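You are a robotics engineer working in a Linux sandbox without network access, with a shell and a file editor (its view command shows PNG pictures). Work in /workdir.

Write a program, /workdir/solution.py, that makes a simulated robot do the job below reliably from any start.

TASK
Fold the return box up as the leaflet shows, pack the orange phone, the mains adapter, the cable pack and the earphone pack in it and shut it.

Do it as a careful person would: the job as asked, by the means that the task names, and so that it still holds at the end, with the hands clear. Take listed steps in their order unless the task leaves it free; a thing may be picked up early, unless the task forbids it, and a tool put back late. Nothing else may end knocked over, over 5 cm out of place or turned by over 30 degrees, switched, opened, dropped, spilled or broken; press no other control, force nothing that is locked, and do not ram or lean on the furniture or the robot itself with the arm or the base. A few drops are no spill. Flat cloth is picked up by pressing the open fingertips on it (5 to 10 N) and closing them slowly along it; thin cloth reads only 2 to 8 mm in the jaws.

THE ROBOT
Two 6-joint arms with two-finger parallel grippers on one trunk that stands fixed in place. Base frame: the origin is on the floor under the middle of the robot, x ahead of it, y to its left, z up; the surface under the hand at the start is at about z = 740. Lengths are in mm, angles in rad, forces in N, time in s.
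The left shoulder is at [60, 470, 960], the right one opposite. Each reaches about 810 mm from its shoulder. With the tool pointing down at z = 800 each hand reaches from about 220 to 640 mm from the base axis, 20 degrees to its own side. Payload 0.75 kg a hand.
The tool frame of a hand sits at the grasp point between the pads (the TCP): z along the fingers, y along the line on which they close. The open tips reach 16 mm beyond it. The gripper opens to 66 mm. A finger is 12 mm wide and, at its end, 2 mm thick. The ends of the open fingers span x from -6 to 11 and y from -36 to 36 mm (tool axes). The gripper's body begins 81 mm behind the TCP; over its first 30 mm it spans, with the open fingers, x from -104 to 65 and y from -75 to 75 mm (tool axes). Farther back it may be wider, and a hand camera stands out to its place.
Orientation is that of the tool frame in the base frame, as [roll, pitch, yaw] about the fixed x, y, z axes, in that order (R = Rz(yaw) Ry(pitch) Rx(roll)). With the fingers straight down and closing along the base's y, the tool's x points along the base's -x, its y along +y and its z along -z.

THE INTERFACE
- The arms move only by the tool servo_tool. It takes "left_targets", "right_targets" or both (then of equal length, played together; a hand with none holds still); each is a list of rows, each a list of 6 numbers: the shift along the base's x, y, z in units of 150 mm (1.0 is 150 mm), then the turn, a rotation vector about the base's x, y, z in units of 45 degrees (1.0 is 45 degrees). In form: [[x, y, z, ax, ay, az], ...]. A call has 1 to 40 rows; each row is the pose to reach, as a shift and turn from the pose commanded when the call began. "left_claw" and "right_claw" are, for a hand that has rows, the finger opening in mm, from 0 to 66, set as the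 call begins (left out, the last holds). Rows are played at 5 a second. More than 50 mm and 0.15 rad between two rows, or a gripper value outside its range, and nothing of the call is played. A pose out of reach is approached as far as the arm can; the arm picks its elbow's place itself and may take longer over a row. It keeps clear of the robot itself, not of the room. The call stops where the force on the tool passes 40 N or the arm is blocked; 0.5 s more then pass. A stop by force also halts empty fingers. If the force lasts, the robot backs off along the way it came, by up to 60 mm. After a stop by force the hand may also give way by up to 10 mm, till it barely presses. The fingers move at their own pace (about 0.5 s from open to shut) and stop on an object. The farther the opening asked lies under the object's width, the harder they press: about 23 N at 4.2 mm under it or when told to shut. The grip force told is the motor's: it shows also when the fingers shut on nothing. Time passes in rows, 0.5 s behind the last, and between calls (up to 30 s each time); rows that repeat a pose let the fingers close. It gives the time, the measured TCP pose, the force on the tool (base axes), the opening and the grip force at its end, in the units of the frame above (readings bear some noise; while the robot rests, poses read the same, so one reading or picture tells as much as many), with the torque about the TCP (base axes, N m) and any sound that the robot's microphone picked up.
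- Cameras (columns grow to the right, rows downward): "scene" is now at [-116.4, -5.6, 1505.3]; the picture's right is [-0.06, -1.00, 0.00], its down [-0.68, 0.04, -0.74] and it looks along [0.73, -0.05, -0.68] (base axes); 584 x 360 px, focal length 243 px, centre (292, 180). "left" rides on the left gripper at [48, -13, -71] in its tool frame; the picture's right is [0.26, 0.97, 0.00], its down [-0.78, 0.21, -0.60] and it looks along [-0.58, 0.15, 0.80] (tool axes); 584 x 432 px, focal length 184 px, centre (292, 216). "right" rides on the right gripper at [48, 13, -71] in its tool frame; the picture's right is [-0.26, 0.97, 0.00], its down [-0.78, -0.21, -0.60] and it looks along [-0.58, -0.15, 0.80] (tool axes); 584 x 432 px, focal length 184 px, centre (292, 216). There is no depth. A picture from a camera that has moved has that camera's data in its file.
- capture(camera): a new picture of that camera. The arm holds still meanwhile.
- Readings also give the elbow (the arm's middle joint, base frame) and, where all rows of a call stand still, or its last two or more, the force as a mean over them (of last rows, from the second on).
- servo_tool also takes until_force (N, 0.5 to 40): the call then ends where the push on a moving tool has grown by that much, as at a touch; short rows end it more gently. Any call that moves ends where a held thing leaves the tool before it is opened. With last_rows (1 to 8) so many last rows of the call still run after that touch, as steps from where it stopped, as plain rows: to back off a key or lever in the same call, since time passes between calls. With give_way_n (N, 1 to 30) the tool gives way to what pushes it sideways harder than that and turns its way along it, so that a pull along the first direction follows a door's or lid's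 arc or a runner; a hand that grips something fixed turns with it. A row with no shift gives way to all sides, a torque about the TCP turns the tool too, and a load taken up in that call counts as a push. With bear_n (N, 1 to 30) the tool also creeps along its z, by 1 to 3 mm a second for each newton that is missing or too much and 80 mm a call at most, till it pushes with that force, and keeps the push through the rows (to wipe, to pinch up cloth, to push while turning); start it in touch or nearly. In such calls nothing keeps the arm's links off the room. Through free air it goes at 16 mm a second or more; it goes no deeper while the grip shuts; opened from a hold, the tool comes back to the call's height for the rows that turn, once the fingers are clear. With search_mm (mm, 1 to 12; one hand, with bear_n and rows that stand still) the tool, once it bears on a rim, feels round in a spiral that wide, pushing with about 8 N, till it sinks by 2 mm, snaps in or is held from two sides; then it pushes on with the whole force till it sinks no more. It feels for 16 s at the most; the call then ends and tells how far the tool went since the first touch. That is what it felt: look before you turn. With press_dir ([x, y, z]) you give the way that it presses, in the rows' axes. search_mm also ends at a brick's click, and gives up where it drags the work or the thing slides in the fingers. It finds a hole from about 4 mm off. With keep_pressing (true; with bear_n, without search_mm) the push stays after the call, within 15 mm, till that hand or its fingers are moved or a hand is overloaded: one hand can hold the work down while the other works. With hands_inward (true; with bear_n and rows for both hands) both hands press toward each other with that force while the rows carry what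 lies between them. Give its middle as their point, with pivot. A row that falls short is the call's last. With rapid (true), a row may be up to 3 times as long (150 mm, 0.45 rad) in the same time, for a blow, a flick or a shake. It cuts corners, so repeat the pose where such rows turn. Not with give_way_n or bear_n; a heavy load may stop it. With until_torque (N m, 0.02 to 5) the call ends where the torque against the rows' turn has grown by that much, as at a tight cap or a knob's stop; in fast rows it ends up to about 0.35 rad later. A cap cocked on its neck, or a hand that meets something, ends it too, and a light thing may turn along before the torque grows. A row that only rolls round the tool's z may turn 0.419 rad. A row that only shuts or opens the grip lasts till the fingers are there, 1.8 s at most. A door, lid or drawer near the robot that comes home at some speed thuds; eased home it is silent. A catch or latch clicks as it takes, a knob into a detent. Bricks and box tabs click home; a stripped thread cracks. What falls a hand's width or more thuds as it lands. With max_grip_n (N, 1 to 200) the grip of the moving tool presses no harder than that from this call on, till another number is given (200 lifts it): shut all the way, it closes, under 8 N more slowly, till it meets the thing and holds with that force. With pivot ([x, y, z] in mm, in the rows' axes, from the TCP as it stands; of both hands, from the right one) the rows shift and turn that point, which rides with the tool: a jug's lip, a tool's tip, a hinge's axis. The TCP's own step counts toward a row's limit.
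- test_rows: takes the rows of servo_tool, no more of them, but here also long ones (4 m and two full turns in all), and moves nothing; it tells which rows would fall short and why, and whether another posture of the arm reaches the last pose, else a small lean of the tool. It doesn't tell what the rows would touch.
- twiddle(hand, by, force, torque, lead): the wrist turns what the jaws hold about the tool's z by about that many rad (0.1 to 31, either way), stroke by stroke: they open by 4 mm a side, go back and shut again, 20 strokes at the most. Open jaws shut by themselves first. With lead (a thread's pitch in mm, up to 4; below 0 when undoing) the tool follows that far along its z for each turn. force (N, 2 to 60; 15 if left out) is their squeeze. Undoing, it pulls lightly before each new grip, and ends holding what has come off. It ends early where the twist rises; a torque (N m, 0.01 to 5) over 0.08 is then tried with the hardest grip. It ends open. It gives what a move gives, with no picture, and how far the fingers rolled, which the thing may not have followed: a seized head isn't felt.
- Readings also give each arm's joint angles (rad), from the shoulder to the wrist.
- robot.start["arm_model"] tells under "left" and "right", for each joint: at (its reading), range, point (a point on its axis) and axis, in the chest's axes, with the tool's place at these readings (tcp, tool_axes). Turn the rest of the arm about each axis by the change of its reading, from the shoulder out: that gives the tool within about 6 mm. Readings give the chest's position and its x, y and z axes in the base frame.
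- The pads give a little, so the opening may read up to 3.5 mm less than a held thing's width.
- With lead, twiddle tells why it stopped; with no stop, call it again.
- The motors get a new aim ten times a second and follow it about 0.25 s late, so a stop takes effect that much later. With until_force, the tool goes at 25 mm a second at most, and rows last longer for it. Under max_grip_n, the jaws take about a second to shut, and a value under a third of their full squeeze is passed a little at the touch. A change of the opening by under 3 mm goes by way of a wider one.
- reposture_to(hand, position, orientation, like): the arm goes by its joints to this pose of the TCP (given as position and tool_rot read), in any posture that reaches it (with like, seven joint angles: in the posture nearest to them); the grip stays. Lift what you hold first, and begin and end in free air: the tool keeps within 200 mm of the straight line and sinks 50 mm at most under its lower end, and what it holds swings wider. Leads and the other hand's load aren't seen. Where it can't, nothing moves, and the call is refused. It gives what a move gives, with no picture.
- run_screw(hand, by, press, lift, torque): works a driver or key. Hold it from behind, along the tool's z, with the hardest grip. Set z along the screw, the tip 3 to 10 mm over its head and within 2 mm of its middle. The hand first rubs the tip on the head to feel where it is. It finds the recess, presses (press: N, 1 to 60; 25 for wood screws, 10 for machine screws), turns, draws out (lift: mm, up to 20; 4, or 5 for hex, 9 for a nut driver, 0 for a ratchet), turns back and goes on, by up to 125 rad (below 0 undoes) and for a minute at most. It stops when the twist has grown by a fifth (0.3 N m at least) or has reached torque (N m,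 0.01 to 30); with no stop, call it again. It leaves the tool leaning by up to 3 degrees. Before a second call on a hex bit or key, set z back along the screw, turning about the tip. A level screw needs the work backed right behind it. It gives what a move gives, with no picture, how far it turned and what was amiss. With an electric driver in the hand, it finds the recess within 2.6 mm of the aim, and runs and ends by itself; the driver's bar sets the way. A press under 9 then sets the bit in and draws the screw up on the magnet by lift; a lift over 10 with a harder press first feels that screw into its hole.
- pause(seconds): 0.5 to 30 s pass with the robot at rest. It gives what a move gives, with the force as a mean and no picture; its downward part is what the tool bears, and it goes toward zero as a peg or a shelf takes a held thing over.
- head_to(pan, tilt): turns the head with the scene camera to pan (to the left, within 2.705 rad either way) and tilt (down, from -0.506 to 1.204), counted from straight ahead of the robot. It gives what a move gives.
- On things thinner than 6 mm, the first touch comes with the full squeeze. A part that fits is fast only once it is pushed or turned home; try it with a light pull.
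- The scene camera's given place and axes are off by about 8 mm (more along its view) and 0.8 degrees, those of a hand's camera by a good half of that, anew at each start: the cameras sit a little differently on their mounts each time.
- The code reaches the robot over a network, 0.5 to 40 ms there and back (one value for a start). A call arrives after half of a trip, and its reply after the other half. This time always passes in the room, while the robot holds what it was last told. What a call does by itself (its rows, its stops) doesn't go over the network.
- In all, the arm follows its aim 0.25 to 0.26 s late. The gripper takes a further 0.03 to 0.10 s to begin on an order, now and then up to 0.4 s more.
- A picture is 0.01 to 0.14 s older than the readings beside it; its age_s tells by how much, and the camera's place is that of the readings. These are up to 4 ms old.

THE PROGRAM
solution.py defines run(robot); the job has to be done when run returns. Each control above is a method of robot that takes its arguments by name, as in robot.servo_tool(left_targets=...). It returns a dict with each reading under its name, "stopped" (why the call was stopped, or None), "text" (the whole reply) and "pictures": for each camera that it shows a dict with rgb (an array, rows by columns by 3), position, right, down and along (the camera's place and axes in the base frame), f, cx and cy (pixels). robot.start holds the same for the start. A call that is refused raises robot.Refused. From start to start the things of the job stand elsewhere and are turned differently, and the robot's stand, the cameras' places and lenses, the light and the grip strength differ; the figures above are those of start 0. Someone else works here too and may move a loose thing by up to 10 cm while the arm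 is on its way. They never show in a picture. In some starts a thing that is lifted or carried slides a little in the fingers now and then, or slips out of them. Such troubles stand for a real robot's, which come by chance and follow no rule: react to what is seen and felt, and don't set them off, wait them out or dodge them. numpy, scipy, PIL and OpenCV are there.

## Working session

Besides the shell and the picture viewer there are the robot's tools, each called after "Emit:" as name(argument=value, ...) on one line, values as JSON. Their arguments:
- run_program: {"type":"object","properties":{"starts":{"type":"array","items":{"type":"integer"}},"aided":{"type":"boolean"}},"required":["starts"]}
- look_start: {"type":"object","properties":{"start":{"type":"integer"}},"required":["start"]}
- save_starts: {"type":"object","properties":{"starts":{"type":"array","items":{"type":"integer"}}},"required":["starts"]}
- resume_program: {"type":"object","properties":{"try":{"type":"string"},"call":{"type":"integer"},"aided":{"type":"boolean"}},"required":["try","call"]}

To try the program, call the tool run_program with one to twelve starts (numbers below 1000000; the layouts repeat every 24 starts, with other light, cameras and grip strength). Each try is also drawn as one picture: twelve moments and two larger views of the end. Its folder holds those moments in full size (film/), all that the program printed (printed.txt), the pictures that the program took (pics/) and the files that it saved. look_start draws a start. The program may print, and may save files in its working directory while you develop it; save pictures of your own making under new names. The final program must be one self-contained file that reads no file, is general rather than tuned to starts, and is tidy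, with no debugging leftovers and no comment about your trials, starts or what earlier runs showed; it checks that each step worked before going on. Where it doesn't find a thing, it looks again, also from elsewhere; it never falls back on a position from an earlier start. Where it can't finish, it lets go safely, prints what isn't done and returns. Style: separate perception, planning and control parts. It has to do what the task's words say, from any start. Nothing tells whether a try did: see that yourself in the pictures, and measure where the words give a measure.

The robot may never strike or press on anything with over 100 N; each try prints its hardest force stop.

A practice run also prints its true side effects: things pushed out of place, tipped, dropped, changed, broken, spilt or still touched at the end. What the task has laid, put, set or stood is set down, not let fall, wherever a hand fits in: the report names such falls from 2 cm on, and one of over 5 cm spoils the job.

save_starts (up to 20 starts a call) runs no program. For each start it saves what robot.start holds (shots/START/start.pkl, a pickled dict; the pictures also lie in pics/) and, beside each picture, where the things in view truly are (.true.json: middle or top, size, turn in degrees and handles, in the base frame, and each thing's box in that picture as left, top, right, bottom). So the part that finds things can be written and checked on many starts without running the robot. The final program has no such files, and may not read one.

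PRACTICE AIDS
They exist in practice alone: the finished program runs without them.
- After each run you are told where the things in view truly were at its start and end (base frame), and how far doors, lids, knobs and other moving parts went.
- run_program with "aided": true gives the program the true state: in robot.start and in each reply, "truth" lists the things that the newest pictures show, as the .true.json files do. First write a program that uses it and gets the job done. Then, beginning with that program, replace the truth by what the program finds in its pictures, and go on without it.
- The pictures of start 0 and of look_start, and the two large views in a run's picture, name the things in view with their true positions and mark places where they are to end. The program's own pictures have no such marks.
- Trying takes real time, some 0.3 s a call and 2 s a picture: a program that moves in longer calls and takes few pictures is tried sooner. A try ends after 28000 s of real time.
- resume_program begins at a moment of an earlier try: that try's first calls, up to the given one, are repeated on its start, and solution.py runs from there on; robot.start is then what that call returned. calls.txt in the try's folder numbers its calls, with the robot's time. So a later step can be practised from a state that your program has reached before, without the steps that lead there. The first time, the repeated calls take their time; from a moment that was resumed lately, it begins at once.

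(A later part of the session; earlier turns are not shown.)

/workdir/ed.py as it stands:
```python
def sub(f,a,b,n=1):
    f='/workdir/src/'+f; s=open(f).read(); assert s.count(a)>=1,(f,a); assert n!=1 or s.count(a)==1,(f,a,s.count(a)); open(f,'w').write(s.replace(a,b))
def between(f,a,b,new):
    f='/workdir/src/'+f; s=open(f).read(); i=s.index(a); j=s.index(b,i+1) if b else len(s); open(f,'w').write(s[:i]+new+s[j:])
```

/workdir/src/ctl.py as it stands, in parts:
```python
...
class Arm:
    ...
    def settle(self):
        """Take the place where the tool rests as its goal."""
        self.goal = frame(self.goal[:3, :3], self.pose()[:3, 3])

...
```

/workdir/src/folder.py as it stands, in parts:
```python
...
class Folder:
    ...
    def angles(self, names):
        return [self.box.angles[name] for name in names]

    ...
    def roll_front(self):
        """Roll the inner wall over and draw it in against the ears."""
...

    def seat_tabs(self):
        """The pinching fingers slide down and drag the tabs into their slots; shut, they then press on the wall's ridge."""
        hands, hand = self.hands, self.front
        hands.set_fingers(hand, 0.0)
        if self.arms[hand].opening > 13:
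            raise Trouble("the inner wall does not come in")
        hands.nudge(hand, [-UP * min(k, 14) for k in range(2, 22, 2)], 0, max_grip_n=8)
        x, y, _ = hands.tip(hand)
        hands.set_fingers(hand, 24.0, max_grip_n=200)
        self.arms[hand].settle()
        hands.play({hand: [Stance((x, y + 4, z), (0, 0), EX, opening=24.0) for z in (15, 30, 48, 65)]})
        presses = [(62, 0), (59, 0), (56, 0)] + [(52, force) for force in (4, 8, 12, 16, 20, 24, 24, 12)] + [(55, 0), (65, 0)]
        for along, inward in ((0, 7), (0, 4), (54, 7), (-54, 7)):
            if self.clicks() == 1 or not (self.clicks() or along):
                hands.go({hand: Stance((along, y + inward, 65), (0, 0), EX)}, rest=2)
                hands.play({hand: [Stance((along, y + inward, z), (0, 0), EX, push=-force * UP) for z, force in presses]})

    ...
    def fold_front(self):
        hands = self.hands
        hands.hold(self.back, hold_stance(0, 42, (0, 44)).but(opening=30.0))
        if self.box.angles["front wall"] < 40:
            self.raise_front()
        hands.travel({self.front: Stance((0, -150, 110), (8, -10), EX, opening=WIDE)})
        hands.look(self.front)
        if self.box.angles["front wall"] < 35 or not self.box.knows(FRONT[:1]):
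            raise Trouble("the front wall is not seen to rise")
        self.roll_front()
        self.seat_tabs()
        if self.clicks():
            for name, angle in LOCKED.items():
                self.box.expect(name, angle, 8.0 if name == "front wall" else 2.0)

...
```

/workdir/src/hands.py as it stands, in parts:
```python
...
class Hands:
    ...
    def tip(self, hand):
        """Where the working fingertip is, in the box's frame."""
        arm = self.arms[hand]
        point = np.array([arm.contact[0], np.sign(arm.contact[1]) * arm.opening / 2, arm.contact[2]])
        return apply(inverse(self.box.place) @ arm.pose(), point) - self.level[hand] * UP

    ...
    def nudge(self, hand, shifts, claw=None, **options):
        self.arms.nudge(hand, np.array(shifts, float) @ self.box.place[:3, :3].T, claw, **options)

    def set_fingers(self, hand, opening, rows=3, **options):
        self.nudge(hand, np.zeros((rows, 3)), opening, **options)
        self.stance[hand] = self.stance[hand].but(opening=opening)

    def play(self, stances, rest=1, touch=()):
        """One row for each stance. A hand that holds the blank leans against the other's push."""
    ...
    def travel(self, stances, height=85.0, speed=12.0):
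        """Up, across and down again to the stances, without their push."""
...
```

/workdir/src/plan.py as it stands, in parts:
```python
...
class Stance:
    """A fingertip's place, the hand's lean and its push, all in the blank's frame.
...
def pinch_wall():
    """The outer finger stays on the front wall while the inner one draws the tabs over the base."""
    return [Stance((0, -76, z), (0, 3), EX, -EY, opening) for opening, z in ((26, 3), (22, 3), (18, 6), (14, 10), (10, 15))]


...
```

```bash
cd /workdir && cat src/blank.py src/devrun.py src/dev.py src/devjob.py; cat s.sh o.sh tr.py ed.py; cat solution.py
```

```text
from kin import *

TABLE_Z = 740.0
HALF_CARD = 1.5
CREASE_RATE = 1.85      # N mm for each rad and each mm of crease
CREASE_KEEPS = 0.62     # the part of a held fold that stays
CREASE_PLAY = 15.0      # degrees that a crease bends without taking a set
EX, EY = np.eye(3)[:2]
SIDES = {"near": 1, "far": -1}
ITEMS = {"orange phone": (108.0, 46.0, 16.0), "mains adapter": (50.0, 38.0, 22.0),
         "cable pack": (70.0, 46.0, 20.0), "earphone pack": (62.0, 44.0, 19.0)}


class Panel:
    """One panel of the blank, in the flat blank's frame: x to the near side, y to the lid."""

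    def __init__(self, parent, hinge, outward, outline):
        self.parent = parent
        self.hinge = np.array([*hinge, 0.0])
        self.outward = np.array([*outward, 0.0])
        self.axis = np.cross(self.outward, UP)
        self.outline = np.array(outline, float)
        corners = np.c_[self.outline, np.zeros(len(outline))] - self.hinge
        self.length = float((corners @ self.outward).max())
        self.width = float(np.ptp(corners @ self.axis))


def both_halves(half):
    return half + [(-x, y) for x, y in reversed(half)]


def cut_blank():
    panels = {
        "base": Panel(None, (0, 0), (0, 1), both_halves([(99, -74), (99, 74)])),
        "front wall": Panel("base", (0, -74), (0, -1), both_halves([(100.5, -123), (100.5, -74)])),
        "wall top": Panel("front wall", (0, -123), (0, -1), both_halves([(96.5, -130), (96.5, -123)])),
        "inner wall": Panel("wall top", (0, -130), (0, -1), both_halves([(94, -176.3), (96.5, -130)])),
        "back wall": Panel("base", (0, 74), (0, 1), both_halves([(99, 74), (99, 123)])),
        "lid": Panel("back wall", (0, 123), (0, 1), both_halves([(94.5, 123), (94.5, 261)])),
        "flap": Panel("lid", (0, 261), (0, 1), both_halves([(89.5, 261), (78.5, 301)])),
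    }
    parts = {
        "side": ("base", (99, 0), (1, 0), [(99, -70.75), (148.6, -70.75), (148.6, 70.75), (99, 70.75)]),
        "front ear": ("side", (124, -70.75), (0, -1),
                      [(102.3, -129.7), (136.5, -129.7), (147, -109), (147, -70.75), (102.3, -70.75)]),
        "back ear": ("side", (124, 70.75), (0, 1),
                     [(102.3, 70.75), (147, 70.75), (147, 107.5), (136.5, 126.7), (102.3, 126.7)]),
        "wing": ("lid", (94.5, 192), (1, 0), [(94.5, 129.5), (103, 132), (111, 137.5), (118, 145), (124, 153.5),
                                              (136, 174), (136, 238.5), (94.5, 254)]),
    }
    for side, sign in SIDES.items():
        for name, (parent, hinge, outward, outline) in parts.items():
            flip = np.array([sign, 1])
            parent = f"{side} side" if parent == "side" else parent
            panels[f"{side} {name}"] = Panel(parent, flip * hinge, flip * outward, (flip * np.array(outline))[::sign])
    return panels


PANELS = cut_blank()
FRONT = ["front wall", "wall top", "inner wall"]
CREASES = [name for name, panel in PANELS.items() if panel.parent]
LOCKED = {"front wall": 90.0, "wall top": 84.0, "inner wall": 96.0, "near side": 89.0, "far side": 89.0,
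          "near front ear": 90.0, "far front ear": 90.0}
TABS = (36.0, 73.0)     # the span in x of the inner wall's tabs


def carried_by(name):
    """The panel and all that hang on it."""
    return [name] + [n for child, panel in PANELS.items() if panel.parent == name for n in carried_by(child)]


def folded(angles):
    """For each panel, the frame that takes its flat points to where the angles (degrees) put them."""
    frames = {"base": np.eye(4)}
    for name, panel in PANELS.items():
        if panel.parent:
            turn = panel.axis * np.radians(angles.get(name, 0.0))
            frames[name] = frames[panel.parent] @ turn_about(panel.hinge, turn)
    return frames


def box_corners(place, angles, name):
    outline = PANELS[name].outline
    return apply(place @ folded(angles)[name], np.c_[outline, np.zeros(len(outline))])


def item_corners(name, pose, margin=0.0):
    """An item's frame lies under its middle, with x along its length."""
    length, width, height = np.add(ITEMS[name], [2 * margin, 2 * margin, 0])
    return apply(pose, block((-length / 2, length / 2), (-width / 2, width / 2), (0, height)))


def rest_after(angle):
    """Where a crease comes to rest after it was held at this angle."""
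    return CREASE_KEEPS * max(angle - CREASE_PLAY + 4, 0.0)


def crease_torque(name, angle, rest):
    """N mm that it takes to bring a crease to this angle."""
    bend = np.clip(angle - rest, 0, CREASE_PLAY)
    return CREASE_RATE * PANELS[name].width * np.radians(bend)
from devjob import *
from see import FIRM
import job as J, eyes as E, things, copy, traceback
np.set_printoptions(precision=1,suppress=True,linewidth=250)
class Log:
    def __init__(s,robot): s.r=robot; s.start=robot.start; s.Refused=robot.Refused; s.n=0; s.B=TrueBox(); s.B.update(robot.start); s.calls=[]; s.looks=[]; s.clock=0; s.last=robot.start
    def __getattr__(s,name):
        f=getattr(s.r,name)
        def call(**kw):
            r=f(**kw); s.n+=1; s.B.update(r); s.clock=r.get('clock',s.clock); s.last=r
            s.calls.append((s.n,name,where(),{k:v for k,v in r.items() if k not in('pictures','text','truth')},dict(s.B.angles),s.B.place))
            if r.get('stopped'): say(f'  !{s.n} STOP',r['stopped'][:90],where())
            if r.get('heard'): say(f'  !{s.n} heard',r['heard'],where())
            if 'out of reach' in r.get('text',''): say(f'  !{s.n} OOR',[x for x in r['text'].split('\n') if 'out of reach' in x][0][-110:],where())
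            return r
        return call
def where(): return '>'.join([f.name for f in traceback.extract_stack() if f.filename.endswith(('folder.py','packer.py'))][-2:])
L=None
def diff(box):
    B=L.B
    if B.place is None: return ''
    d=box.place[:2,3]-B.place[:2,3]; a=np.degrees(np.cross(B.place[:3,1],box.place[:3,1])[2]); out=[f'e{d[0]:.0f},{d[1]:.0f},{a:.1f}']
    for n,v in box.angles.items():
        t=B.angles[n]; sp=box.spread(n)
        if abs(v-t-ERR.get(n,0))>4 or sp>box.KNOWN and not UNK.get(n) or abs(t-SHOWN.get(n,0))>2.5 or UNK.get(n) and sp<box.KNOWN: out.append(f"{abbr(n)}{t:.0f}{'' if n in B.seen else '?'}:{v:.0f}"+(f'~{sp:.0f}' if sp>3 else '')); SHOWN[n]=t; ERR[n]=v-t; UNK[n]=sp>box.KNOWN
    return ' '.join(out)
SHOWN,ERR,UNK={},{},{}
_take,_follow,_search,_step,_held=E.Eyes.take,E.Eyes.follow_box,E.Eyes.search,J.Job.step,E.Eyes.see_held
def take(s,camera):
    b=s.box; snap=dict(mounts=b.mounts,edge=b.outline.table_edge,state=b.state.copy(),doubt=b.doubt.copy(),mirror=b.mirror,greys=dict(b.greys),fits=dict(b.finger_fits),items=dict(s.items),arms={h:(a.q,a.offsets,a.opening,a.free) for h,a in s.arms.arm.items()})
    v=_take(s,camera); p=dict(L.last['pictures'][camera]); p['rgb']=cv2.imencode('.png',p['rgb'])[1]
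    L.looks.append(dict(n=L.n,camera=camera,snap=snap,pic=p,true=copy.deepcopy(L.B),where=where())); return v
def follow(s,view,shift):
    s.box.note=None; r=_follow(s,view,shift); L.looks[-1].update(shift=shift,after=s.box.state.copy()); f=s.box.fit
    say(f"  {L.n}{view.camera[0]} {f.count}/{f.share:.2f}{ {True:'',False:' FAIL',None:' none'}[r]}",diff(s.box),where().split('>')[-1]); return r
def ierr(name,P):
    t=L.B.items.get(name)
    if not t or P is None: return str(P is not None)
    yaw=np.radians(t['yaw']+90*(t['size'][1]>t['size'][0])); a=(np.degrees(heading(P[:3,0])-yaw)+90)%180-90; d=P[:2,3]-t['centre'][:2]
    return f"{t['centre']} t{t['tilt']} e{d[0]:.0f},{d[1]:.0f},{a:.0f}".replace('.0','')
def search(s,view,name,within=True):
    r=_search(s,view,name,within); t=L.B.items.get(name)
    if view.camera!='scene' or not r or (t and np.linalg.norm(s.items[name][:2,3]-t['centre'][:2])>18): say('    item',name[:5],view.camera[0],ierr(name,s.items[name]) if r else 'NOT FOUND',getattr(view,'note',''))
    return r
def held(s,hand,name,pose):
    r=_held(s,hand,name,pose); say('    held',name[:5],'guess',ierr(name,pose),f'z{pose[2,3]+ITEMS[name][2]/2:.0f} slid',r); return r
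def step(s,task,done,work,*a,**k):
    def w(): say(f'- {task} @{L.n}'); work()
    return _step(s,task,done,w,*a,**k)
E.Eyes.take,E.Eyes.follow_box,E.Eyes.search,J.Job.step,E.Eyes.see_held=take,follow,search,step,held
import hands as H; J.print=H.print=lambda *a: say('  !!',*a)
def attach(job,r): job.arms.robot=job.eyes.robot=r
def make(last=None,extra=None):
    def run(robot):
        global L
        L=Log(robot); stages=list(J.Job.STAGES); first=0; SHOWN.clear(); ERR.clear(); UNK.clear()
        if os.path.exists('/workdir/from.txt'):
            r,name=open('/workdir/from.txt').read().split()
            job,L.n,L.B=pickle.load(open(glob.glob('/workdir/runs/'+r+'*')[0]+f'/{name}.snap','rb')); attach(job,L); job.box.__dict__.setdefault('last_known',job.box.angles); job.folder.__dict__.pop('clicks',0); first=stages.index(name)+1
            if first>stages.index('fold_front'): [job.box.expect(k,a,FIRM/2) for k,a in LOCKED.items()]
        else: job=J.Job(L)
        try:
            for name in stages[first:stages.index(last)+1 if last else None]:
                getattr(job,name)()
                if name=='get_ready': say('edge',round(job.layout.edge),'home',job.layout.home[0,3],'lid',job.layout.lid[0,3])
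                say('==',name,'call',L.n,f'clock {L.clock:.0f}',L.B if L.B.place is not None else '')
                attach(job,None); pickle.dump((job,L.n,L.B),open(f'{name}.snap','wb')); attach(job,L)
            if extra: extra(job,L)
        except Exception: say(traceback.format_exc(-3))
        finally:
            if L.B.place is not None: say('END',L.B); say('END',*[f"{n[:3]}{apply(inverse(L.B.place),t['centre']).round()}" for n,t in L.B.items.items() if n in ITEMS])
            st={k:v for k,v in robot.start.items()}; pickle.dump((st,L.calls,L.looks),open('log.pkl','wb'))
            if 'truth' in robot.start and 'dry' not in os.getcwd(): robot.head_to(pan=2.0,tilt=-0.5)
    return run
from ctl import *
from rec import Rec
import pickle
np.set_printoptions(precision=1,suppress=True,linewidth=200)
DOWN=np.diag([-1.,1,-1])
TIP=frame(None,[2,0,16])
def az(h,p): return np.arctan2(p[1]-(470 if h=='left' else -470),p[0]-60)
def tool(p,heading,tilt,roll=0,tip=(2,0,16)):
    R=rot([0,0,heading])@rot([0,-np.radians(tilt),0])@rot([0,0,np.radians(roll)])@DOWN
    return frame(R,np.array(p,float)-R@np.array(tip,float))
def wrap(main):
    def run(robot):
        robot=Rec(robot)
        try: main(robot)
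        finally: robot.save()
    return run
OFF0={'left':np.radians([-0.44,0.2,-0.4,0.69,1.08,-1.54]),'right':np.radians([-0.09,0.66,-0.8,-1.08,1.4,-2.02])}
import builtins
def say(*a):
    with open('out.txt','a') as f: builtins.print(*a,file=f)
SHORT={'right front ear':'RFE','left front ear':'LFE','right back ear':'RBE','left back ear':'LBE','right side':'RS','left side':'LS','front wall':'FW','wall top':'WT','inner wall':'IW','back wall':'BW','lid':'LID','lid flap':'FLAP','right lid wing':'RW','left lid wing':'LW'}
def truth(r): return {t['name']:t for t in r.get('truth',[])}
def angles(r): return {SHORT[n[11:]]:t['now'] for n,t in truth(r).items() if 'now' in t and n[11:] in SHORT}
def boxpose(r):
    b=truth(r)['return box']; return frame(rot([0,0,np.radians(b['yaw'])]),[*b['centre'][:2],741.5])
def state(r):
    b=truth(r).get('return box',{}); return f"box {b.get('centre')} {b.get('yaw')} t{b.get('tilt')} ".replace('.0','')+' '.join(f'{k}{v:.0f}' for k,v in sorted(angles(r).items()) if abs(v)>.5)
def wedge(p,heading,tilt,roll,w=66):
    T=tool(p,heading,tilt,roll); s=-1 if T[2,1]>0 else 1
    return tool(p,heading,tilt,roll,(4,s*(w/2+1),16))
def arc(B,piv,out,a,r): 
    a=np.radians(a); return apply(B,np.array([*piv,0])+r*(np.cos(a)*np.array([*out,0])+np.sin(a)*UP))
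from dev import *
from hands import *
import os,glob,time
NAMES={'front wall':'front wall','wall top':'wall top','inner wall':'inner wall','back wall':'back wall','lid':'lid','lid flap':'flap'}
for a,b in (('side','side'),('front ear','front ear'),('back ear','back ear'),('lid wing','wing')):
    NAMES['right '+a]='near '+b; NAMES['left '+a]='far '+b
def abbr(n): return ''.join(w[0] for w in n.split()).upper() if ' ' in n and 'wing' not in n else n[0]+'w' if 'wing' in n else n
class TrueBox:
    def __init__(s): s.angles={n:0. for n in PANELS if n!='base'}; s.place=None; s.items={}; s.seen=[]
    def update(s,r):
        T=truth(r); b=T.get('return box')
        for n,t in T.items():
            if 'size' in t and 'centre' in t and n!='return box': s.items[n]=t
        if not b: return
        flip=abs(b['yaw'])<90
        def nm(n):
            n=NAMES[n]
            return n.replace('near','@').replace('far','near').replace('@','far') if flip else n
        parts={nm(n[11:]):t for n,t in T.items() if 'now' in t and n[11:] in NAMES}; s.seen=list(parts)
        for n,t in parts.items(): s.angles[n]=t['now']
        F=folded(s.angles); yaw=np.radians(b['yaw']); M=np.diag([-1. if flip else 1,1,1])
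        P=[np.zeros(3)]+[apply(F[PANELS[n].parent],PANELS[n].hinge) for n in parts if PANELS[n].parent in list(parts)+['base'] and 'ear' not in n and 'wing' not in n]
        Q=[b['centre']]+[t['pivot'] for n,t in parts.items() if PANELS[n].parent in list(parts)+['base'] and 'ear' not in n and 'wing' not in n]
        P=(np.array(P)@M)[:,:2]; Q=np.array(Q)[:,:2]; p,q=P-P.mean(0),Q-Q.mean(0)
        yaw=np.arctan2((p[:,0]*q[:,1]-p[:,1]*q[:,0]).sum()+3000*np.sin(yaw),(p*q).sum()+3000*np.cos(yaw)); R=rot([0,0,yaw])
        s.place=frame(R@M,[*(Q.mean(0)-R[:2,:2]@P.mean(0)),741.5]); s.yaw=np.degrees(yaw)%360; s.tilt=b['tilt']; s.z=b['centre'][2]
    def __str__(s): return f"[{s.place[0,3]:.0f} {s.place[1,3]:.0f} {s.yaw:.1f}"+(f" t{s.tilt} z{s.z:.0f}" if s.tilt else '')+"] "+' '.join(f'{abbr(n)}{v:.0f}'+('' if n in s.seen else '?') for n,v in s.angles.items() if abs(v)>.6)
def staged(Job,stages):
    def run(robot):
        rec=Rec(robot); first=0; base=0
        if os.path.exists('/workdir/from.txt'):
            r,name=open('/workdir/from.txt').read().split()
            job,base=pickle.load(open(glob.glob('/workdir/runs/'+r+'*')[0]+f'/{name}.snap','rb')); job.__class__=Job; job.robot=job.arms.robot=rec; job.hands.__dict__={**Hands(job.arms,job.box).__dict__,**job.hands.__dict__}; first=stages.index(name)+1
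        else: job=Job(rec)
        try:
            for name in stages[first:]:
                getattr(job,name)(); say('==',name,'call',base+rec.n,'clock',job.arms.reply['clock'],'out',job.box)
                job.robot=job.arms.robot=None; pickle.dump((job,base+rec.n),open(f'{name}.snap','wb')); job.robot=job.arms.robot=rec
        except Exception:
            import traceback; say(traceback.format_exc(-4)); job.rep('failed')
        finally: rec.save(); robot.head_to(pan=2.0, tilt=-0.5)
    return run
#!/bin/bash
# s.sh RUN: anomalies of all starts of a run
for d in /workdir/runs/$1*; do echo "#### $(basename $d) $(grep '^edge' $d/out.txt)"; python3 - $d/out.txt <<'P'
import sys,re
L=open(sys.argv[1]).read().split('\n'); last=None; out=[]
for l in L:
    if l.startswith('- '):
        t=l.split(' @')[0]
        if t==last: out.append('again '+l[2:])
        last=t
    elif '!!' in l or 'FAIL' in l or 'OOR' in l or 'Error' in l or 'Unfinished' in l or 'NOT FOUND' in l and ' s NOT' not in l or ('STOP' in l and ('left the tool' not in l or 'carry' in l)) or ('slid' in l and abs(float(l.split()[-1]))>8):
        out.append(re.sub(r' the commanded pose is now the|\(the reading.*?the stop\);|Trouble while trying to ','',l.strip())[:150])
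    elif l.startswith('END') or l.startswith('== fold_ears') or l.startswith('== crease_lid'): out.append(l.replace('?','')[:170])
prev=None
for o in out[:int(__import__('os').environ.get('N',22))]+out[int(__import__('os').environ.get('N',22)):][-3:]:
    if o!=prev: print(' ',o)
    prev=o
P
done
#!/bin/bash
# o.sh RUN [from-pattern]: compact log
f=$(ls -d /workdir/runs/$1* | head -1)/out.txt
if [ -n "$2" ]; then sed -n "/$2/,\$p" $f; else tail -n +11 $f; fi | grep -v '^  File\|^    [~^ ]*$\|^    self\.\|^    raise\|^Traceback\|^$' | sed 's/ the commanded pose is now the//; s/(the reading.*the stop);//; s/stopped in row/row/; s/Trouble while trying to //' | cut -c1-170
"""tr.py RUN a b names: per-call tool pos in box frame"""
from rp import *
st,calls,looks=load(sys.argv[1]); a,b=int(sys.argv[2]),int(sys.argv[3]); h=sys.argv[4]; names=[n for n in CREASES if abbr(n) in sys.argv[5:] or n in sys.argv[5:]]
ch=Chain(pickle.load(open('/workdir/shots/0/start.pkl','rb')),h) if 'arm_model' not in st else Chain(st,h)
for n,name,w,r,ang,place in calls:
    if a<=n<=b and name!='capture':
        lk=[l for l in looks if l['n']<=n] or looks[:1]; lk=lk[-1]; s=lk.get('after',lk['snap']['state']); off=s[Tracker.JOINTS[h]]
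        q=ch.solve(read_pose(r,h),np.array(r[h+'_joint angles'])[ch.used])[0]; T=ch.forward(q+off)[0]
        est=frame(rot(UP*(s[38]-np.pi/2))@np.diag([lk['snap']['mirror'],1,1]),[*s[36:38],741.5]); e=est[:3,3]-lk['true'].place[:3,3]
        P=inverse(frame(place[:3,:3],place[:3,3]+e))@T; w_=r[h+'_gripper_width']
        tips=apply(P,[[4,-w_/2,16],[4,w_/2,16]]); F=place[:3,:3].T@np.array(r[h+'_contact_force'])
        print(n,w.split('>')[-1][:10],*[','.join(f'{x:.0f}' for x in t) for t in (tips if w_>3 else tips[:1])],f'w{w_:.0f} F',','.join(f'{x:.0f}' for x in F),'/'.join(f'{ang[k]:.0f}' for k in names),('t%.1f,%.1f'%tuple(apply(folded(ang)['inner wall'],[0,-176.3,0])[1:]) if 'inner wall' in names else ''),f'b{place[0,3]:.0f},{place[1,3]:.0f}')
def sub(f,a,b,n=1):
    f='/workdir/src/'+f; s=open(f).read(); assert s.count(a)>=1,(f,a); assert n!=1 or s.count(a)==1,(f,a,s.count(a)); open(f,'w').write(s.replace(a,b))
def between(f,a,b,new):
    f='/workdir/src/'+f; s=open(f).read(); i=s.index(a); j=s.index(b,i+1) if b else len(s); open(f,'w').write(s[:i]+new+s[j:])
import sys; sys.path.insert(0,'/workdir/src')
import devrun
run=devrun.make()
```

```bash
cd /workdir && ls runs | tail -12; cat src/exp1.py; cat runs/081*/out.txt | tail -40; cat runs/081*/printed.txt | tail -30
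```

```text
078_start111
078_start112
078_start115
078_start120
078_start97
080_start100
080_start105
080_start111
080_start112
080_start117
080_start120
081_start111
from job import *
class Exp(Job):
    def trial(self, hand, edge, top, grip, ramp=7, down=4, step=1.4, push=1.5):
        hands, arm, flat = self.hands, self.arms[hand], np.zeros(len(top))
        landed = hands.land({hand: edge.stance(flat, gap=5.0, ramp=ramp)}, 25, depth=14)
        hands.nudge(hand, [-edge.outward * min(k, 8) for k in range(2, 18, 2)], 0, max_grip_n=9)
        hands.nudge(hand, [-down / 2 * UP, -down * UP], max_grip_n=grip)
        shift = (hands.tip(hand) - edge.corner(flat)) * [1, 1, 0]; say(f'{edge.names[-1]} grip {grip} ramp {ramp} down {down} shift {shift @ edge.outward:.1f} w{arm.opening:.0f} g{arm.grip}')
        if 'dry' in os.getcwd(): shift, arm.opening = 0 * shift, 36
        w = arm.opening
        rows = [edge.stance(a, push=-edge.outward * push * grip, opening=w, ramp=ramp).but(shift) for a in blend([flat, top], step)[1:]]
        hands.stance[hand] = rows[0]; out = []
        for k in range(0, len(rows), 3):
            hands.play({hand: rows[k:k + 3]}, rest=0); self.look()
            a = [self.box.angles[n] for n in edge.names]; d = hands.tip(hand) - edge.corner(a)
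            out.append(f"{sum(a):.0f}({d @ edge.radial(sum(a)):.1f},{d @ edge.radial(sum(a) + 90):.1f})g{arm.grip:.0f}")
            if arm.opening < w - 14 and 'dry' not in os.getcwd(): break
        say('    ', *out)
        hands.nudge(hand, [np.zeros(3)] * 2, WIDE, max_grip_n=200); hands.stance[hand] = rows[0].but(opening=WIDE); arm.settle()
        hands.go({hand: edge.stance(flat, gap=15).but(30 * UP)}, 10); self.look()
    def test(self):
        hands = self.hands
        hands.travel({self.front: Stance((0, -190, 90), (0, 0), EX)})
        hands.hold(self.back, hold_stance(0, 30, (0, 40)).but(opening=30)); self.look()
        for grip, ramp in ((2, 7), (3.5, 7), (5, 7), (2, 20), (3.5, 20), (3.5, 4), (3.5, 7), (2, 7)):
            self.trial(self.front, Edge(FRONT, 0 * EY, (8, 0)), [13, 10, 10], grip, ramp)
        self.rep('end'); hands.rise(HANDS, 70)
light [409.2 -62.7 770.8] [14. 18. -3.] 9.3 7.0 [89.9, 70.6, 109.5] [-67.5   5. ] None None
down [409.2 -62.7 770.3] [12. 17.  0.] 9.3 6.2 [89.9, 70.7, 109.4] [-67.5   5. ] None None
down [409.2 -62.6 770.2] [5. 8. 0.] 9.3 6.4 [89.9, 70.8, 109.3] [-67.5   5. ] None None
down [409.5 -62.2 770. ] [3. 5. 4.] 9.3 7.2 [90.0, 71.3, 108.8] [-67.5   4.9] None None
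down [410.5 -62.  768.9] [2. 5. 6.] 9.0 6.6 [90.4, 76.5, 103.9] [-67.5   4.3] None None
down [411.4 -61.7 768.3] [-2.  0.  8.] 9.3 7.1 [90.5, 76.7, 103.7] [-67.5   4.3] None None
down [413.8 -61.5 766.4] [-3. -1.  8.] 9.3 6.1 [90.5, 77.5, 102.8] [-67.4   4.2] None None
down [415.5 -61.6 763.7] [-1. -0. 10.] 9.3 5.9 [90.4, 78.2, 102.2] [-67.4   4.1] None None
open [415.8 -61.5 760.7] [-1. -1.  8.] 24.1 0.0 [89.6, 78.0, 101.0] [-66.4   4.2] None Nonecat: 'runs/081*/out.txt': No such file or directory
```

```bash
cd /workdir && python tr.py 080_start111 338 362 left FW WT IW; echo; python tr.py 080_start120 300 380 left FW WT IW | grep -n "pinch\|seat\|roll" | tail -24
```

```text
338 roll_front 14,38,7 -16,37,8 w30 F 2,-4,24 88/97/50 t-42.0,10.3 b408,11
339 roll_front 14,38,7 -15,36,8 w30 F 4,-3,23 88/97/52 t-43.9,8.9 b408,11
340 roll_front 14,38,7 -15,37,8 w30 F 1,-5,24 89/97/58 t-47.9,6.7 b408,11
341 roll_front 14,38,7 -16,37,8 w30 F 3,-4,24 89/97/62 t-50.4,5.5 b408,11
342 roll_front 14,38,7 -16,36,8 w30 F 2,-2,25 89/89/73 t-53.1,5.4 b408,11
343 roll_front 14,38,7 -16,37,8 w30 F -0,0,3 89/75/96 t-59.7,5.4 b409,11
344 roll_front 14,38,7 -16,37,8 w30 F 6,-2,24 89/75/95 t-59.4,5.4 b408,11
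345 roll_front 14,38,7 -16,37,8 w30 F 1,1,3 90/70/109 t-66.2,5.2 b408,11
346 roll_front 14,38,7 -16,37,8 w30 F 0,1,1 90/70/109 t-66.1,5.2 b408,11
347 roll_front 14,38,7 -16,36,8 w30 F 2,-3,22 90/70/109 t-66.1,5.2 b408,11
348 roll_front 14,38,7 -15,37,8 w30 F 1,-3,25 90/70/109 t-66.3,5.2 b408,11
349 seat_tabs 14,38,7 -16,37,8 w30 F 1,-4,25 90/70/110 t-67.5,5.0 b408,11
350 seat_tabs 14,38,7 -16,37,8 w30 F 0,-4,25 90/71/109 t-67.5,5.0 b408,11
351 seat_tabs 14,38,7 -16,37,8 w30 F 2,-3,25 90/70/109 t-66.2,5.2 b408,11
352 seat_tabs 14,38,7 -16,37,8 w30 F 1,-3,26 90/70/109 t-66.2,5.2 b408,11
353 seat_tabs 14,38,7 -16,37,8 w30 F 1,-4,26 90/70/109 t-66.2,5.2 b408,11
354 seat_tabs 14,38,7 -16,37,8 w30 F 2,-3,27 90/70/109 t-66.1,5.2 b408,11
355 seat_tabs 14,38,7 -16,37,8 w30 F 1,-3,26 90/70/109 t-66.1,5.2 b408,11
356 seat_tabs 14,38,7 -16,37,8 w30 F 1,-2,26 90/70/108 t-65.9,5.2 b408,11
357  14,38,7 -16,37,8 w30 F 2,-2,27 90/70/108 t-65.8,5.2 b408,11
358  14,38,7 -17,38,8 w30 F 6,5,6 90/70/108 t-65.8,5.2 b409,10
359  14,40,95 -16,39,95 w30 F 0,0,-7 90/70/108 t-65.8,5.2 b408,11
360  79,388,229 78,454,228 w66 F -0,-1,-6 90/70/108 t-65.8,5.2 b408,11
362 fold_front 15,40,87 -15,40,87 w30 F 8,7,3 90/70/108 t-65.8,5.2 b408,11

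73:379 roll_front -1,-114,120 -0,-179,109 w66 F 7,-7,-1 48/28/7 t-113.7,89.2 b417,6
74:380 roll_front -1,-118,112 -2,-165,89 w52 F -2,2,3 48/28/7 t-113.7,89.2 b417,6
```

```bash
cd /workdir && python tr.py 080_start111 343 356 right FW WT IW; echo; for r in 120 112 105 100 117; do echo == $r; for h in right; do python tr.py 080_start$r 250 520 $( [ $r = 105 ] && echo left || echo right ) FW WT IW | grep -B2 "seat" | head -11; done; done
```

```text
343 roll_front 1,-76,5 1,-58,4 w18 F 6,-7,0 89/75/96 t-59.7,5.4 b409,11
344 roll_front 1,-76,5 1,-58,5 w18 F -5,8,-6 89/75/95 t-59.4,5.4 b408,11
345 roll_front 0,-78,6 1,-64,6 w14 F 4,-4,1 90/70/109 t-66.2,5.2 b408,11
346 roll_front 0,-78,6 0,-64,6 w14 F 7,-7,1 90/70/109 t-66.1,5.2 b408,11
347 roll_front 1,-79,7 1,-65,6 w14 F -4,5,-6 90/70/109 t-66.1,5.2 b408,11
348 roll_front 3,-77,11 4,-66,11 w11 F -14,20,-8 90/70/109 t-66.3,5.2 b408,11
349 seat_tabs 4,-75,12 4,-67,12 w8 F -3,8,-4 90/70/110 t-67.5,5.0 b408,11
350 seat_tabs 3,-76,12 3,-67,11 w9 F -2,5,2 90/71/109 t-67.5,5.0 b408,11
351 seat_tabs 0,-84,11 0,-60,10 w24 F -7,9,-1 90/70/109 t-66.2,5.2 b408,11
352 seat_tabs 5,-86,64 5,-62,64 w24 F 4,-2,-6 90/70/109 t-66.2,5.2 b408,11
353 seat_tabs 1,-69,65 w0 F 12,-13,0 90/70/109 t-66.2,5.2 b408,11
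354 seat_tabs -1,-68,65 w0 F 2,-2,-6 90/70/109 t-66.1,5.2 b408,11
355 seat_tabs -0,-71,64 w0 F -13,14,-2 90/70/109 t-66.1,5.2 b408,11
356 seat_tabs -1,-73,67 w0 F 0,-0,-7 90/70/108 t-65.9,5.2 b408,11

== 120
418 roll_front -15,42,8 15,43,7 w30 F 1,1,3 90/74/106 t-67.5,4.7 b417,9
419 roll_front -14,42,7 15,42,6 w29 F -0,-6,25 90/74/106 t-67.4,4.6 b417,9
420 seat_tabs -14,41,7 15,42,6 w29 F 0,-4,27 90/74/107 t-67.5,4.7 b417,9
421 seat_tabs -14,42,7 15,43,6 w29 F 2,-4,27 90/74/106 t-67.4,4.7 b417,9
422 seat_tabs -14,42,7 15,43,6 w29 F 2,-4,27 90/76/103 t-66.4,4.5 b417,9
423 seat_tabs -14,42,7 15,43,6 w29 F 1,-4,27 90/76/103 t-66.4,4.5 b417,9
424 seat_tabs -14,42,7 15,43,6 w29 F 2,-3,27 90/76/103 t-66.4,4.4 b417,9
425 seat_tabs -15,42,7 15,43,6 w30 F 3,-2,28 90/82/97 t-66.4,3.7 b417,9
== 112
344 roll_front -19,44,6 11,45,5 w30 F 5,-2,24 90/80/100 t-67.5,3.9 b428,-2
345 roll_front -19,44,6 11,45,5 w30 F 6,-4,24 90/80/100 t-67.5,3.9 b427,-2
346 seat_tabs -19,44,6 11,45,5 w30 F 4,2,4 90/80/100 t-67.5,3.9 b427,-1
== 105
394 roll_front 12,35,6 -18,34,7 w30 F 1,1,4 90/73/106 t-66.4,4.8 b396,12
395 roll_front 12,35,5 -18,34,7 w30 F 5,-4,26 90/76/104 t-67.5,4.4 b396,12
396 seat_tabs 12,35,5 -18,34,7 w30 F 6,-3,26 90/76/105 t-67.5,4.4 b395,12
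397 seat_tabs 12,35,5 -18,34,7 w30 F 5,-2,26 90/76/104 t-67.5,4.4 b396,12
398 seat_tabs 12,35,5 -18,34,7 w30 F 4,-2,27 90/76/103 t-66.4,4.5 b396,12
399 seat_tabs 12,35,5 -18,34,7 w30 F 4,-3,26 90/76/103 t-66.4,4.4 b396,12
400 seat_tabs 12,35,5 -18,34,7 w30 F 4,-3,28 90/76/103 t-66.4,4.4 b396,12
401 seat_tabs 12,35,5 -18,34,7 w30 F 4,-3,28 90/81/98 t-66.4,3.8 b396,12
== 100
330 roll_front -16,37,7 14,38,6 w30 F -3,-2,-4 90/70/109 t-66.2,5.2 b429,-11
331 roll_front -15,38,7 14,39,5 w30 F 3,-4,25 90/70/109 t-66.2,5.2 b429,-10
332 seat_tabs -16,37,6 14,38,5 w30 F 4,-0,24 90/69/111 t-67.5,5.1 b429,-10
333 seat_tabs -16,37,6 14,38,5 w30 F 3,-1,26 90/69/111 t-67.5,5.2 b429,-11
334 seat_tabs -16,37,6 14,38,5 w30 F 3,-1,25 89/68/101 t-58.7,6.5 b429,-11
335 seat_tabs -16,37,6 14,38,5 w30 F 4,-1,26 53/46/64 t-57.6,59.0 b429,-11
336 seat_tabs -16,37,6 14,38,5 w30 F 3,-1,26 53/46/64 t-57.6,59.0 b429,-11
337 seat_tabs -16,37,7 14,39,5 w30 F 3,0,26 51/46/64 t-60.0,59.6 b429,-11
338 seat_tabs -16,37,7 14,39,5 w30 F 3,-0,25 51/46/64 t-60.0,59.6 b429,-11
339 seat_tabs -16,37,7 14,38,5 w30 F 2,-1,27 48/46/64 t-63.1,60.3 b429,-11
--
== 117
368 roll_front -13,36,7 17,36,5 w29 F 1,-6,24 89/72/102 t-61.9,5.4 b401,-0
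369 roll_front -13,35,7 17,36,5 w30 F 1,-6,26 90/70/109 t-66.1,5.2 b402,-1
370 seat_tabs -13,35,7 17,36,5 w30 F 1,-5,28 90/70/110 t-67.5,5.0 b402,-1
371 seat_tabs -13,35,7 17,36,5 w30 F 1,-5,26 90/71/109 t-67.5,5.0 b402,-1
372 seat_tabs -13,35,7 17,36,5 w30 F 0,-4,27 90/70/108 t-66.0,5.2 b402,-1
373 seat_tabs -13,35,7 17,36,5 w30 F 1,-4,28 90/70/108 t-65.9,5.2 b402,-1
374 seat_tabs -13,35,7 17,36,5 w30 F 1,-5,28 90/70/108 t-65.9,5.2 b402,-1
375 seat_tabs -13,35,7 16,36,5 w30 F 3,-4,28 90/70/108 t-65.8,5.2 b402,-1
376 seat_tabs -13,35,7 16,36,5 w30 F 1,-4,26 90/70/108 t-65.8,5.2 b402,-1
377 seat_tabs -14,35,7 16,36,5 w30 F 2,-4,28 90/70/108 t-65.7,5.2 b402,-1
--
```

```bash
cd /workdir && python - <<'E'
from ed import *
between('folder.py','''        hands.nudge(hand, [-UP * min(k, 14)''','''        presses = [(62''','''        hands.set_fingers(hand, 0.0, max_grip_n=grip)
        x, y, top = hands.tip(hand)
        hands.play({hand: [Stance((x, y + 4, max(top - 2 * k, 4)), (0, 3), EX, push=-min(k / 3, 2.8) * grip * UP) for k in range(1, 12)]})
        hands.set_fingers(hand, 24.0, max_grip_n=200)
        self.arms[hand].settle()
        hands.play({hand: [Stance((x, y + 4, z), (0, 0), EX, opening=24.0) for z in (8, 18, 32, 48, 65)]})
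''')
sub('folder.py','def seat_tabs(self):','def seat_tabs(self, grip):')
sub('folder.py','''        self.roll_front()
        self.seat_tabs()
''','''        if self.box.angles["front wall"] < 80:
            self.roll_front()
            self.seat_tabs(5.0)
        else:
            hands.travel({self.front: pinch_wall()[-1].but((0, -10, 8), opening=34.0)}, 110.0)
            self.seat_tabs(6.5)
''')
E
grep -n "def seat_tabs" -A22 src/folder.py; python tr.py 080_start111 362 480 right FW WT IW | grep -v "^.... *$" | tail -75
```

```text
168:    def seat_tabs(self, grip):
169-        """The pinching fingers slide down and drag the tabs into their slots; shut, they then press on the wall's ridge."""
170-        hands, hand = self.hands, self.front
171-        hands.set_fingers(hand, 0.0)
172-        if self.arms[hand].opening > 13:
173-            raise Trouble("the inner wall does not come in")
174-        hands.set_fingers(hand, 0.0, max_grip_n=grip)
175-        x, y, top = hands.tip(hand)
176-        hands.play({hand: [Stance((x, y + 4, max(top - 2 * k, 4)), (0, 3), EX, push=-min(k / 3, 2.8) * grip * UP) for k in range(1, 12)]})
177-        hands.set_fingers(hand, 24.0, max_grip_n=200)
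178-        self.arms[hand].settle()
179-        hands.play({hand: [Stance((x, y + 4, z), (0, 0), EX, opening=24.0) for z in (8, 18, 32, 48, 65)]})
180-        presses = [(62, 0), (59, 0), (56, 0)] + [(52, force) for force in (4, 8, 12, 16, 20, 24, 24, 12)] + [(55, 0), (65, 0)]
181-        for along, inward in ((0, 7), (0, 4), (54, 7), (-54, 7)):
182-            if self.clicks() == 1 or not (self.clicks() or along):
183-                hands.go({hand: Stance((along, y + inward, 65), (0, 0), EX)}, rest=2)
184-                hands.play({hand: [Stance((along, y + inward, z), (0, 0), EX, push=-force * UP) for z, force in presses]})
185-
186-    def clicks(self):
187-        return self.arms.heard.count("click")
188-
189-    def fold_front(self):
190-        hands = self.hands
402  1,-80,12 1,-58,11 w21 F -2,2,-6 90/35/125 t-54.1,11.2 b410,4
403  1,-81,12 1,-50,10 w31 F -7,9,-6 88/48/101 t-46.1,14.8 b409,-2
404  1,-81,58 1,-49,56 w31 F 3,-4,1 87/48/100 t-45.6,15.6 b411,-0
405  2,-81,100 2,-49,98 w32 F -0,-1,-7 87/51/98 t-45.2,15.6 b410,2
406  77,-455,228 77,-389,228 w66 F -8,2,0 54/48/70 t-55.1,52.8 b407,-11
407  76,-455,229 77,-390,229 w66 F -4,2,-2 54/48/70 t-55.1,52.8 b407,-11
409 fold_front 77,-458,229 78,-392,229 w66 F -4,1,-1 54/48/70 t-55.1,52.8 b407,-11
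410 fold_front 77,-458,229 78,-392,229 w66 F -4,1,-1 54/48/70 t-55.1,52.8 b407,-11
411 fold_front 77,-458,229 78,-392,229 w66 F -4,2,-1 54/48/70 t-55.1,52.8 b407,-11
412 fold_front 77,-458,229 78,-392,229 w66 F -4,2,-1 54/48/70 t-55.1,52.8 b407,-11
413 fold_front 77,-458,229 78,-392,229 w66 F -4,-0,-1 54/48/70 t-55.1,52.8 b407,-11
414 fold_front 78,-458,229 79,-392,229 w66 F -3,1,-2 54/48/70 t-55.1,52.8 b407,-11
415 fold_front 77,-458,229 78,-392,229 w66 F -3,1,-1 54/48/70 t-55.2,52.8 b407,-11
416 fold_front 78,-457,229 79,-391,229 w66 F -3,1,-0 54/48/70 t-55.2,52.8 b408,-12
417 fold_front 79,-456,230 80,-390,230 w66 F -3,2,-1 54/48/70 t-55.3,52.9 b409,-13
418 fold_front 79,-456,230 80,-390,230 w66 F -3,0,-1 54/48/70 t-55.4,52.9 b409,-13
419 fold_front 79,-456,230 80,-390,230 w66 F -3,1,-1 54/48/70 t-55.4,52.9 b409,-13
420 fold_front -0,-181,104 0,-116,115 w66 F 8,-9,1 54/48/70 t-55.4,52.9 b409,-13
422 roll_front -0,-179,108 0,-114,119 w66 F 1,-2,-7 54/48/70 t-55.4,52.9 b409,-13
423 roll_front 0,-109,110 0,-64,151 w62 F -0,2,3 54/48/70 t-55.4,52.9 b409,-12
424 roll_front -1,-110,29 -1,-64,71 w62 F -2,1,4 54/48/70 t-55.4,52.9 b409,-12
425 roll_front 1,-98,25 1,-53,67 w62 F 8,-7,4 54/48/69 t-55.1,53.0 b409,-12
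426 roll_front 1,-98,25 0,-52,67 w62 F 6,-4,-3 55/48/69 t-54.3,53.0 b409,-12
427 roll_front 1,-97,26 0,-51,67 w62 F -1,-1,-7 57/48/68 t-53.2,53.0 b409,-12
428 roll_front -0,-95,28 -1,-49,70 w62 F 3,-3,-8 62/48/67 t-48.0,51.6 b409,-12
429 roll_front -0,-93,29 -0,-47,71 w62 F 1,-3,-7 66/48/67 t-44.6,50.4 b409,-12
430 roll_front -1,-89,32 -2,-43,74 w62 F 5,-5,-7 75/48/66 t-37.3,46.0 b409,-12
431 roll_front -2,-87,34 -2,-40,75 w62 F 6,-7,-3 79/48/66 t-34.4,43.5 b409,-12
432 roll_front -2,-84,36 -3,-38,78 w62 F 10,-10,3 84/48/66 t-30.8,39.9 b409,-12
433 roll_front -1,-81,35 -0,-35,77 w62 F 8,-11,4 88/48/66 t-27.9,36.6 b409,-12
434 roll_front -0,-79,35 -1,-33,77 w63 F 9,-14,6 91/48/66 t-26.2,34.3 b409,-12
435 roll_front -1,-79,35 -2,-32,67 w57 F 12,-16,6 91/48/66 t-26.1,34.2 b409,-11
436 roll_front -0,-79,35 -1,-33,57 w51 F 9,-14,2 91/48/66 t-26.1,34.2 b410,-11
437 roll_front 0,-79,35 -1,-37,51 w45 F 8,-14,2 91/48/66 t-26.2,34.3 b410,-11
438 roll_front 3,-82,27 3,-43,37 w40 F 10,-11,3 86/53/70 t-31.8,30.9 b410,-10
439 roll_front 4,-82,26 3,-43,35 w40 F 11,-10,2 86/53/73 t-32.8,28.9 b410,-10
440 roll_front 3,-82,24 3,-43,32 w40 F 10,-10,2 86/53/76 t-33.8,27.0 b410,-10
441 roll_front 3,-82,22 2,-46,28 w36 F 10,-11,2 87/56/79 t-36.8,21.6 b410,-10
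442 roll_front 2,-82,22 1,-46,28 w36 F 11,-9,3 87/56/80 t-37.0,21.4 b410,-10
443 roll_front 2,-81,23 1,-51,26 w30 F 11,-12,4 88/57/87 t-41.3,16.8 b410,-10
444 roll_front 1,-81,20 1,-53,21 w28 F 5,-5,3 88/59/90 t-45.1,13.6 b410,-10
445 roll_front 2,-82,20 1,-50,19 w32 F 11,-12,3 88/60/88 t-43.8,14.4 b410,-10
446 roll_front 1,-81,16 0,-49,14 w32 F 3,-6,4 88/62/89 t-45.4,13.0 b410,-10
447 roll_front 0,-82,8 -0,-49,6 w32 F -0,0,-1 88/62/88 t-45.5,12.9 b410,-10
448 roll_front 0,-81,7 0,-49,5 w32 F 7,-8,3 88/62/88 t-45.6,12.9 b410,-10
449 roll_front 1,-81,4 1,-49,2 w32 F 3,-5,5 88/62/87 t-44.3,13.9 b410,-10
450 roll_front 0,-80,3 0,-53,2 w27 F -9,10,11 88/55/99 t-48.4,12.0 b410,-10
451 roll_front 0,-80,3 0,-56,2 w24 F -11,12,-6 89/43/114 t-51.1,11.9 b410,-10
452 roll_front 1,-80,3 1,-58,2 w23 F -18,21,-9 90/36/122 t-52.7,11.7 b410,-10
453 roll_front 0,-80,4 1,-58,3 w22 F -10,13,-11 90/36/123 t-53.2,11.5 b408,-12
454 roll_front 0,-80,6 1,-58,4 w22 F -18,25,-15 90/36/124 t-53.5,11.4 b407,-13
455 seat_tabs 1,-80,6 1,-59,5 w22 F -15,21,-14 90/36/124 t-53.6,11.3 b407,-13
456  1,-80,8 1,-59,7 w22 F -12,16,-10 90/36/124 t-53.6,11.3 b407,-16
457  1,-80,13 1,-59,11 w22 F -8,11,-6 90/36/124 t-53.8,11.3 b409,-16
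458  1,-82,11 1,-49,9 w32 F -13,14,-1 87/51/97 t-44.5,15.7 b406,-23
459  1,-82,12 1,-47,10 w35 F 1,-0,1 86/52/92 t-41.9,18.1 b406,-25
460  1,-81,53 1,-49,51 w32 F 4,-5,-1 87/51/96 t-44.3,16.3 b408,-20
461  0,-81,75 0,-50,74 w32 F -3,4,4 87/50/99 t-45.8,15.0 b408,-18
462  0,-82,88 1,-50,85 w32 F 2,-2,-7 87/53/97 t-45.7,14.9 b405,-21
463  75,-436,228 76,-370,227 w66 F -10,2,-0 54/49/70 t-55.0,52.6 b406,-31
464  76,-435,228 77,-369,228 w66 F -7,2,2 54/49/70 t-55.0,52.6 b406,-31
466 fold_front 76,-436,227 77,-370,227 w66 F -7,1,2 54/49/70 t-55.0,52.6 b406,-31
467 fold_front 77,-436,227 77,-370,227 w66 F -6,0,2 54/49/70 t-55.0,52.6 b406,-31
468 fold_front 77,-436,227 77,-370,227 w66 F -4,2,0 54/49/70 t-55.0,52.6 b406,-31
469 fold_front 77,-437,227 77,-371,227 w66 F -5,1,0 54/49/70 t-55.0,52.6 b406,-31
470 fold_front 77,-436,227 78,-370,227 w66 F -3,2,0 54/49/70 t-55.0,52.7 b406,-31
471 fold_front 77,-436,227 77,-370,227 w66 F -4,2,0 54/49/70 t-55.0,52.7 b406,-31
472 fold_front 77,-436,227 78,-371,227 w66 F -4,1,0 54/49/70 t-55.1,52.7 b407,-31
473 fold_front 76,-437,227 77,-371,227 w66 F -4,1,-0 54/49/70 t-55.1,52.7 b406,-30
474 fold_front -1,-183,103 -1,-118,114 w66 F 8,-7,2 54/49/70 t-55.1,52.7 b406,-30
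476 roll_front 1,-182,108 1,-117,119 w66 F 1,-2,-7 54/49/70 t-55.2,52.8 b406,-30
477 roll_front 0,-111,109 1,-65,150 w62 F 1,1,3 54/49/70 t-55.2,52.8 b406,-30
478 roll_front -1,-109,29 0,-63,71 w62 F -4,2,4 54/49/70 t-55.2,52.8 b406,-30
479 roll_front 1,-97,25 1,-52,67 w62 F 10,-7,4 54/49/70 t-55.2,52.8 b406,-30
480 roll_front 0,-97,25 0,-51,67 w62 F 1,-2,-5 54/49/69 t-55.1,52.8 b406,-30
```

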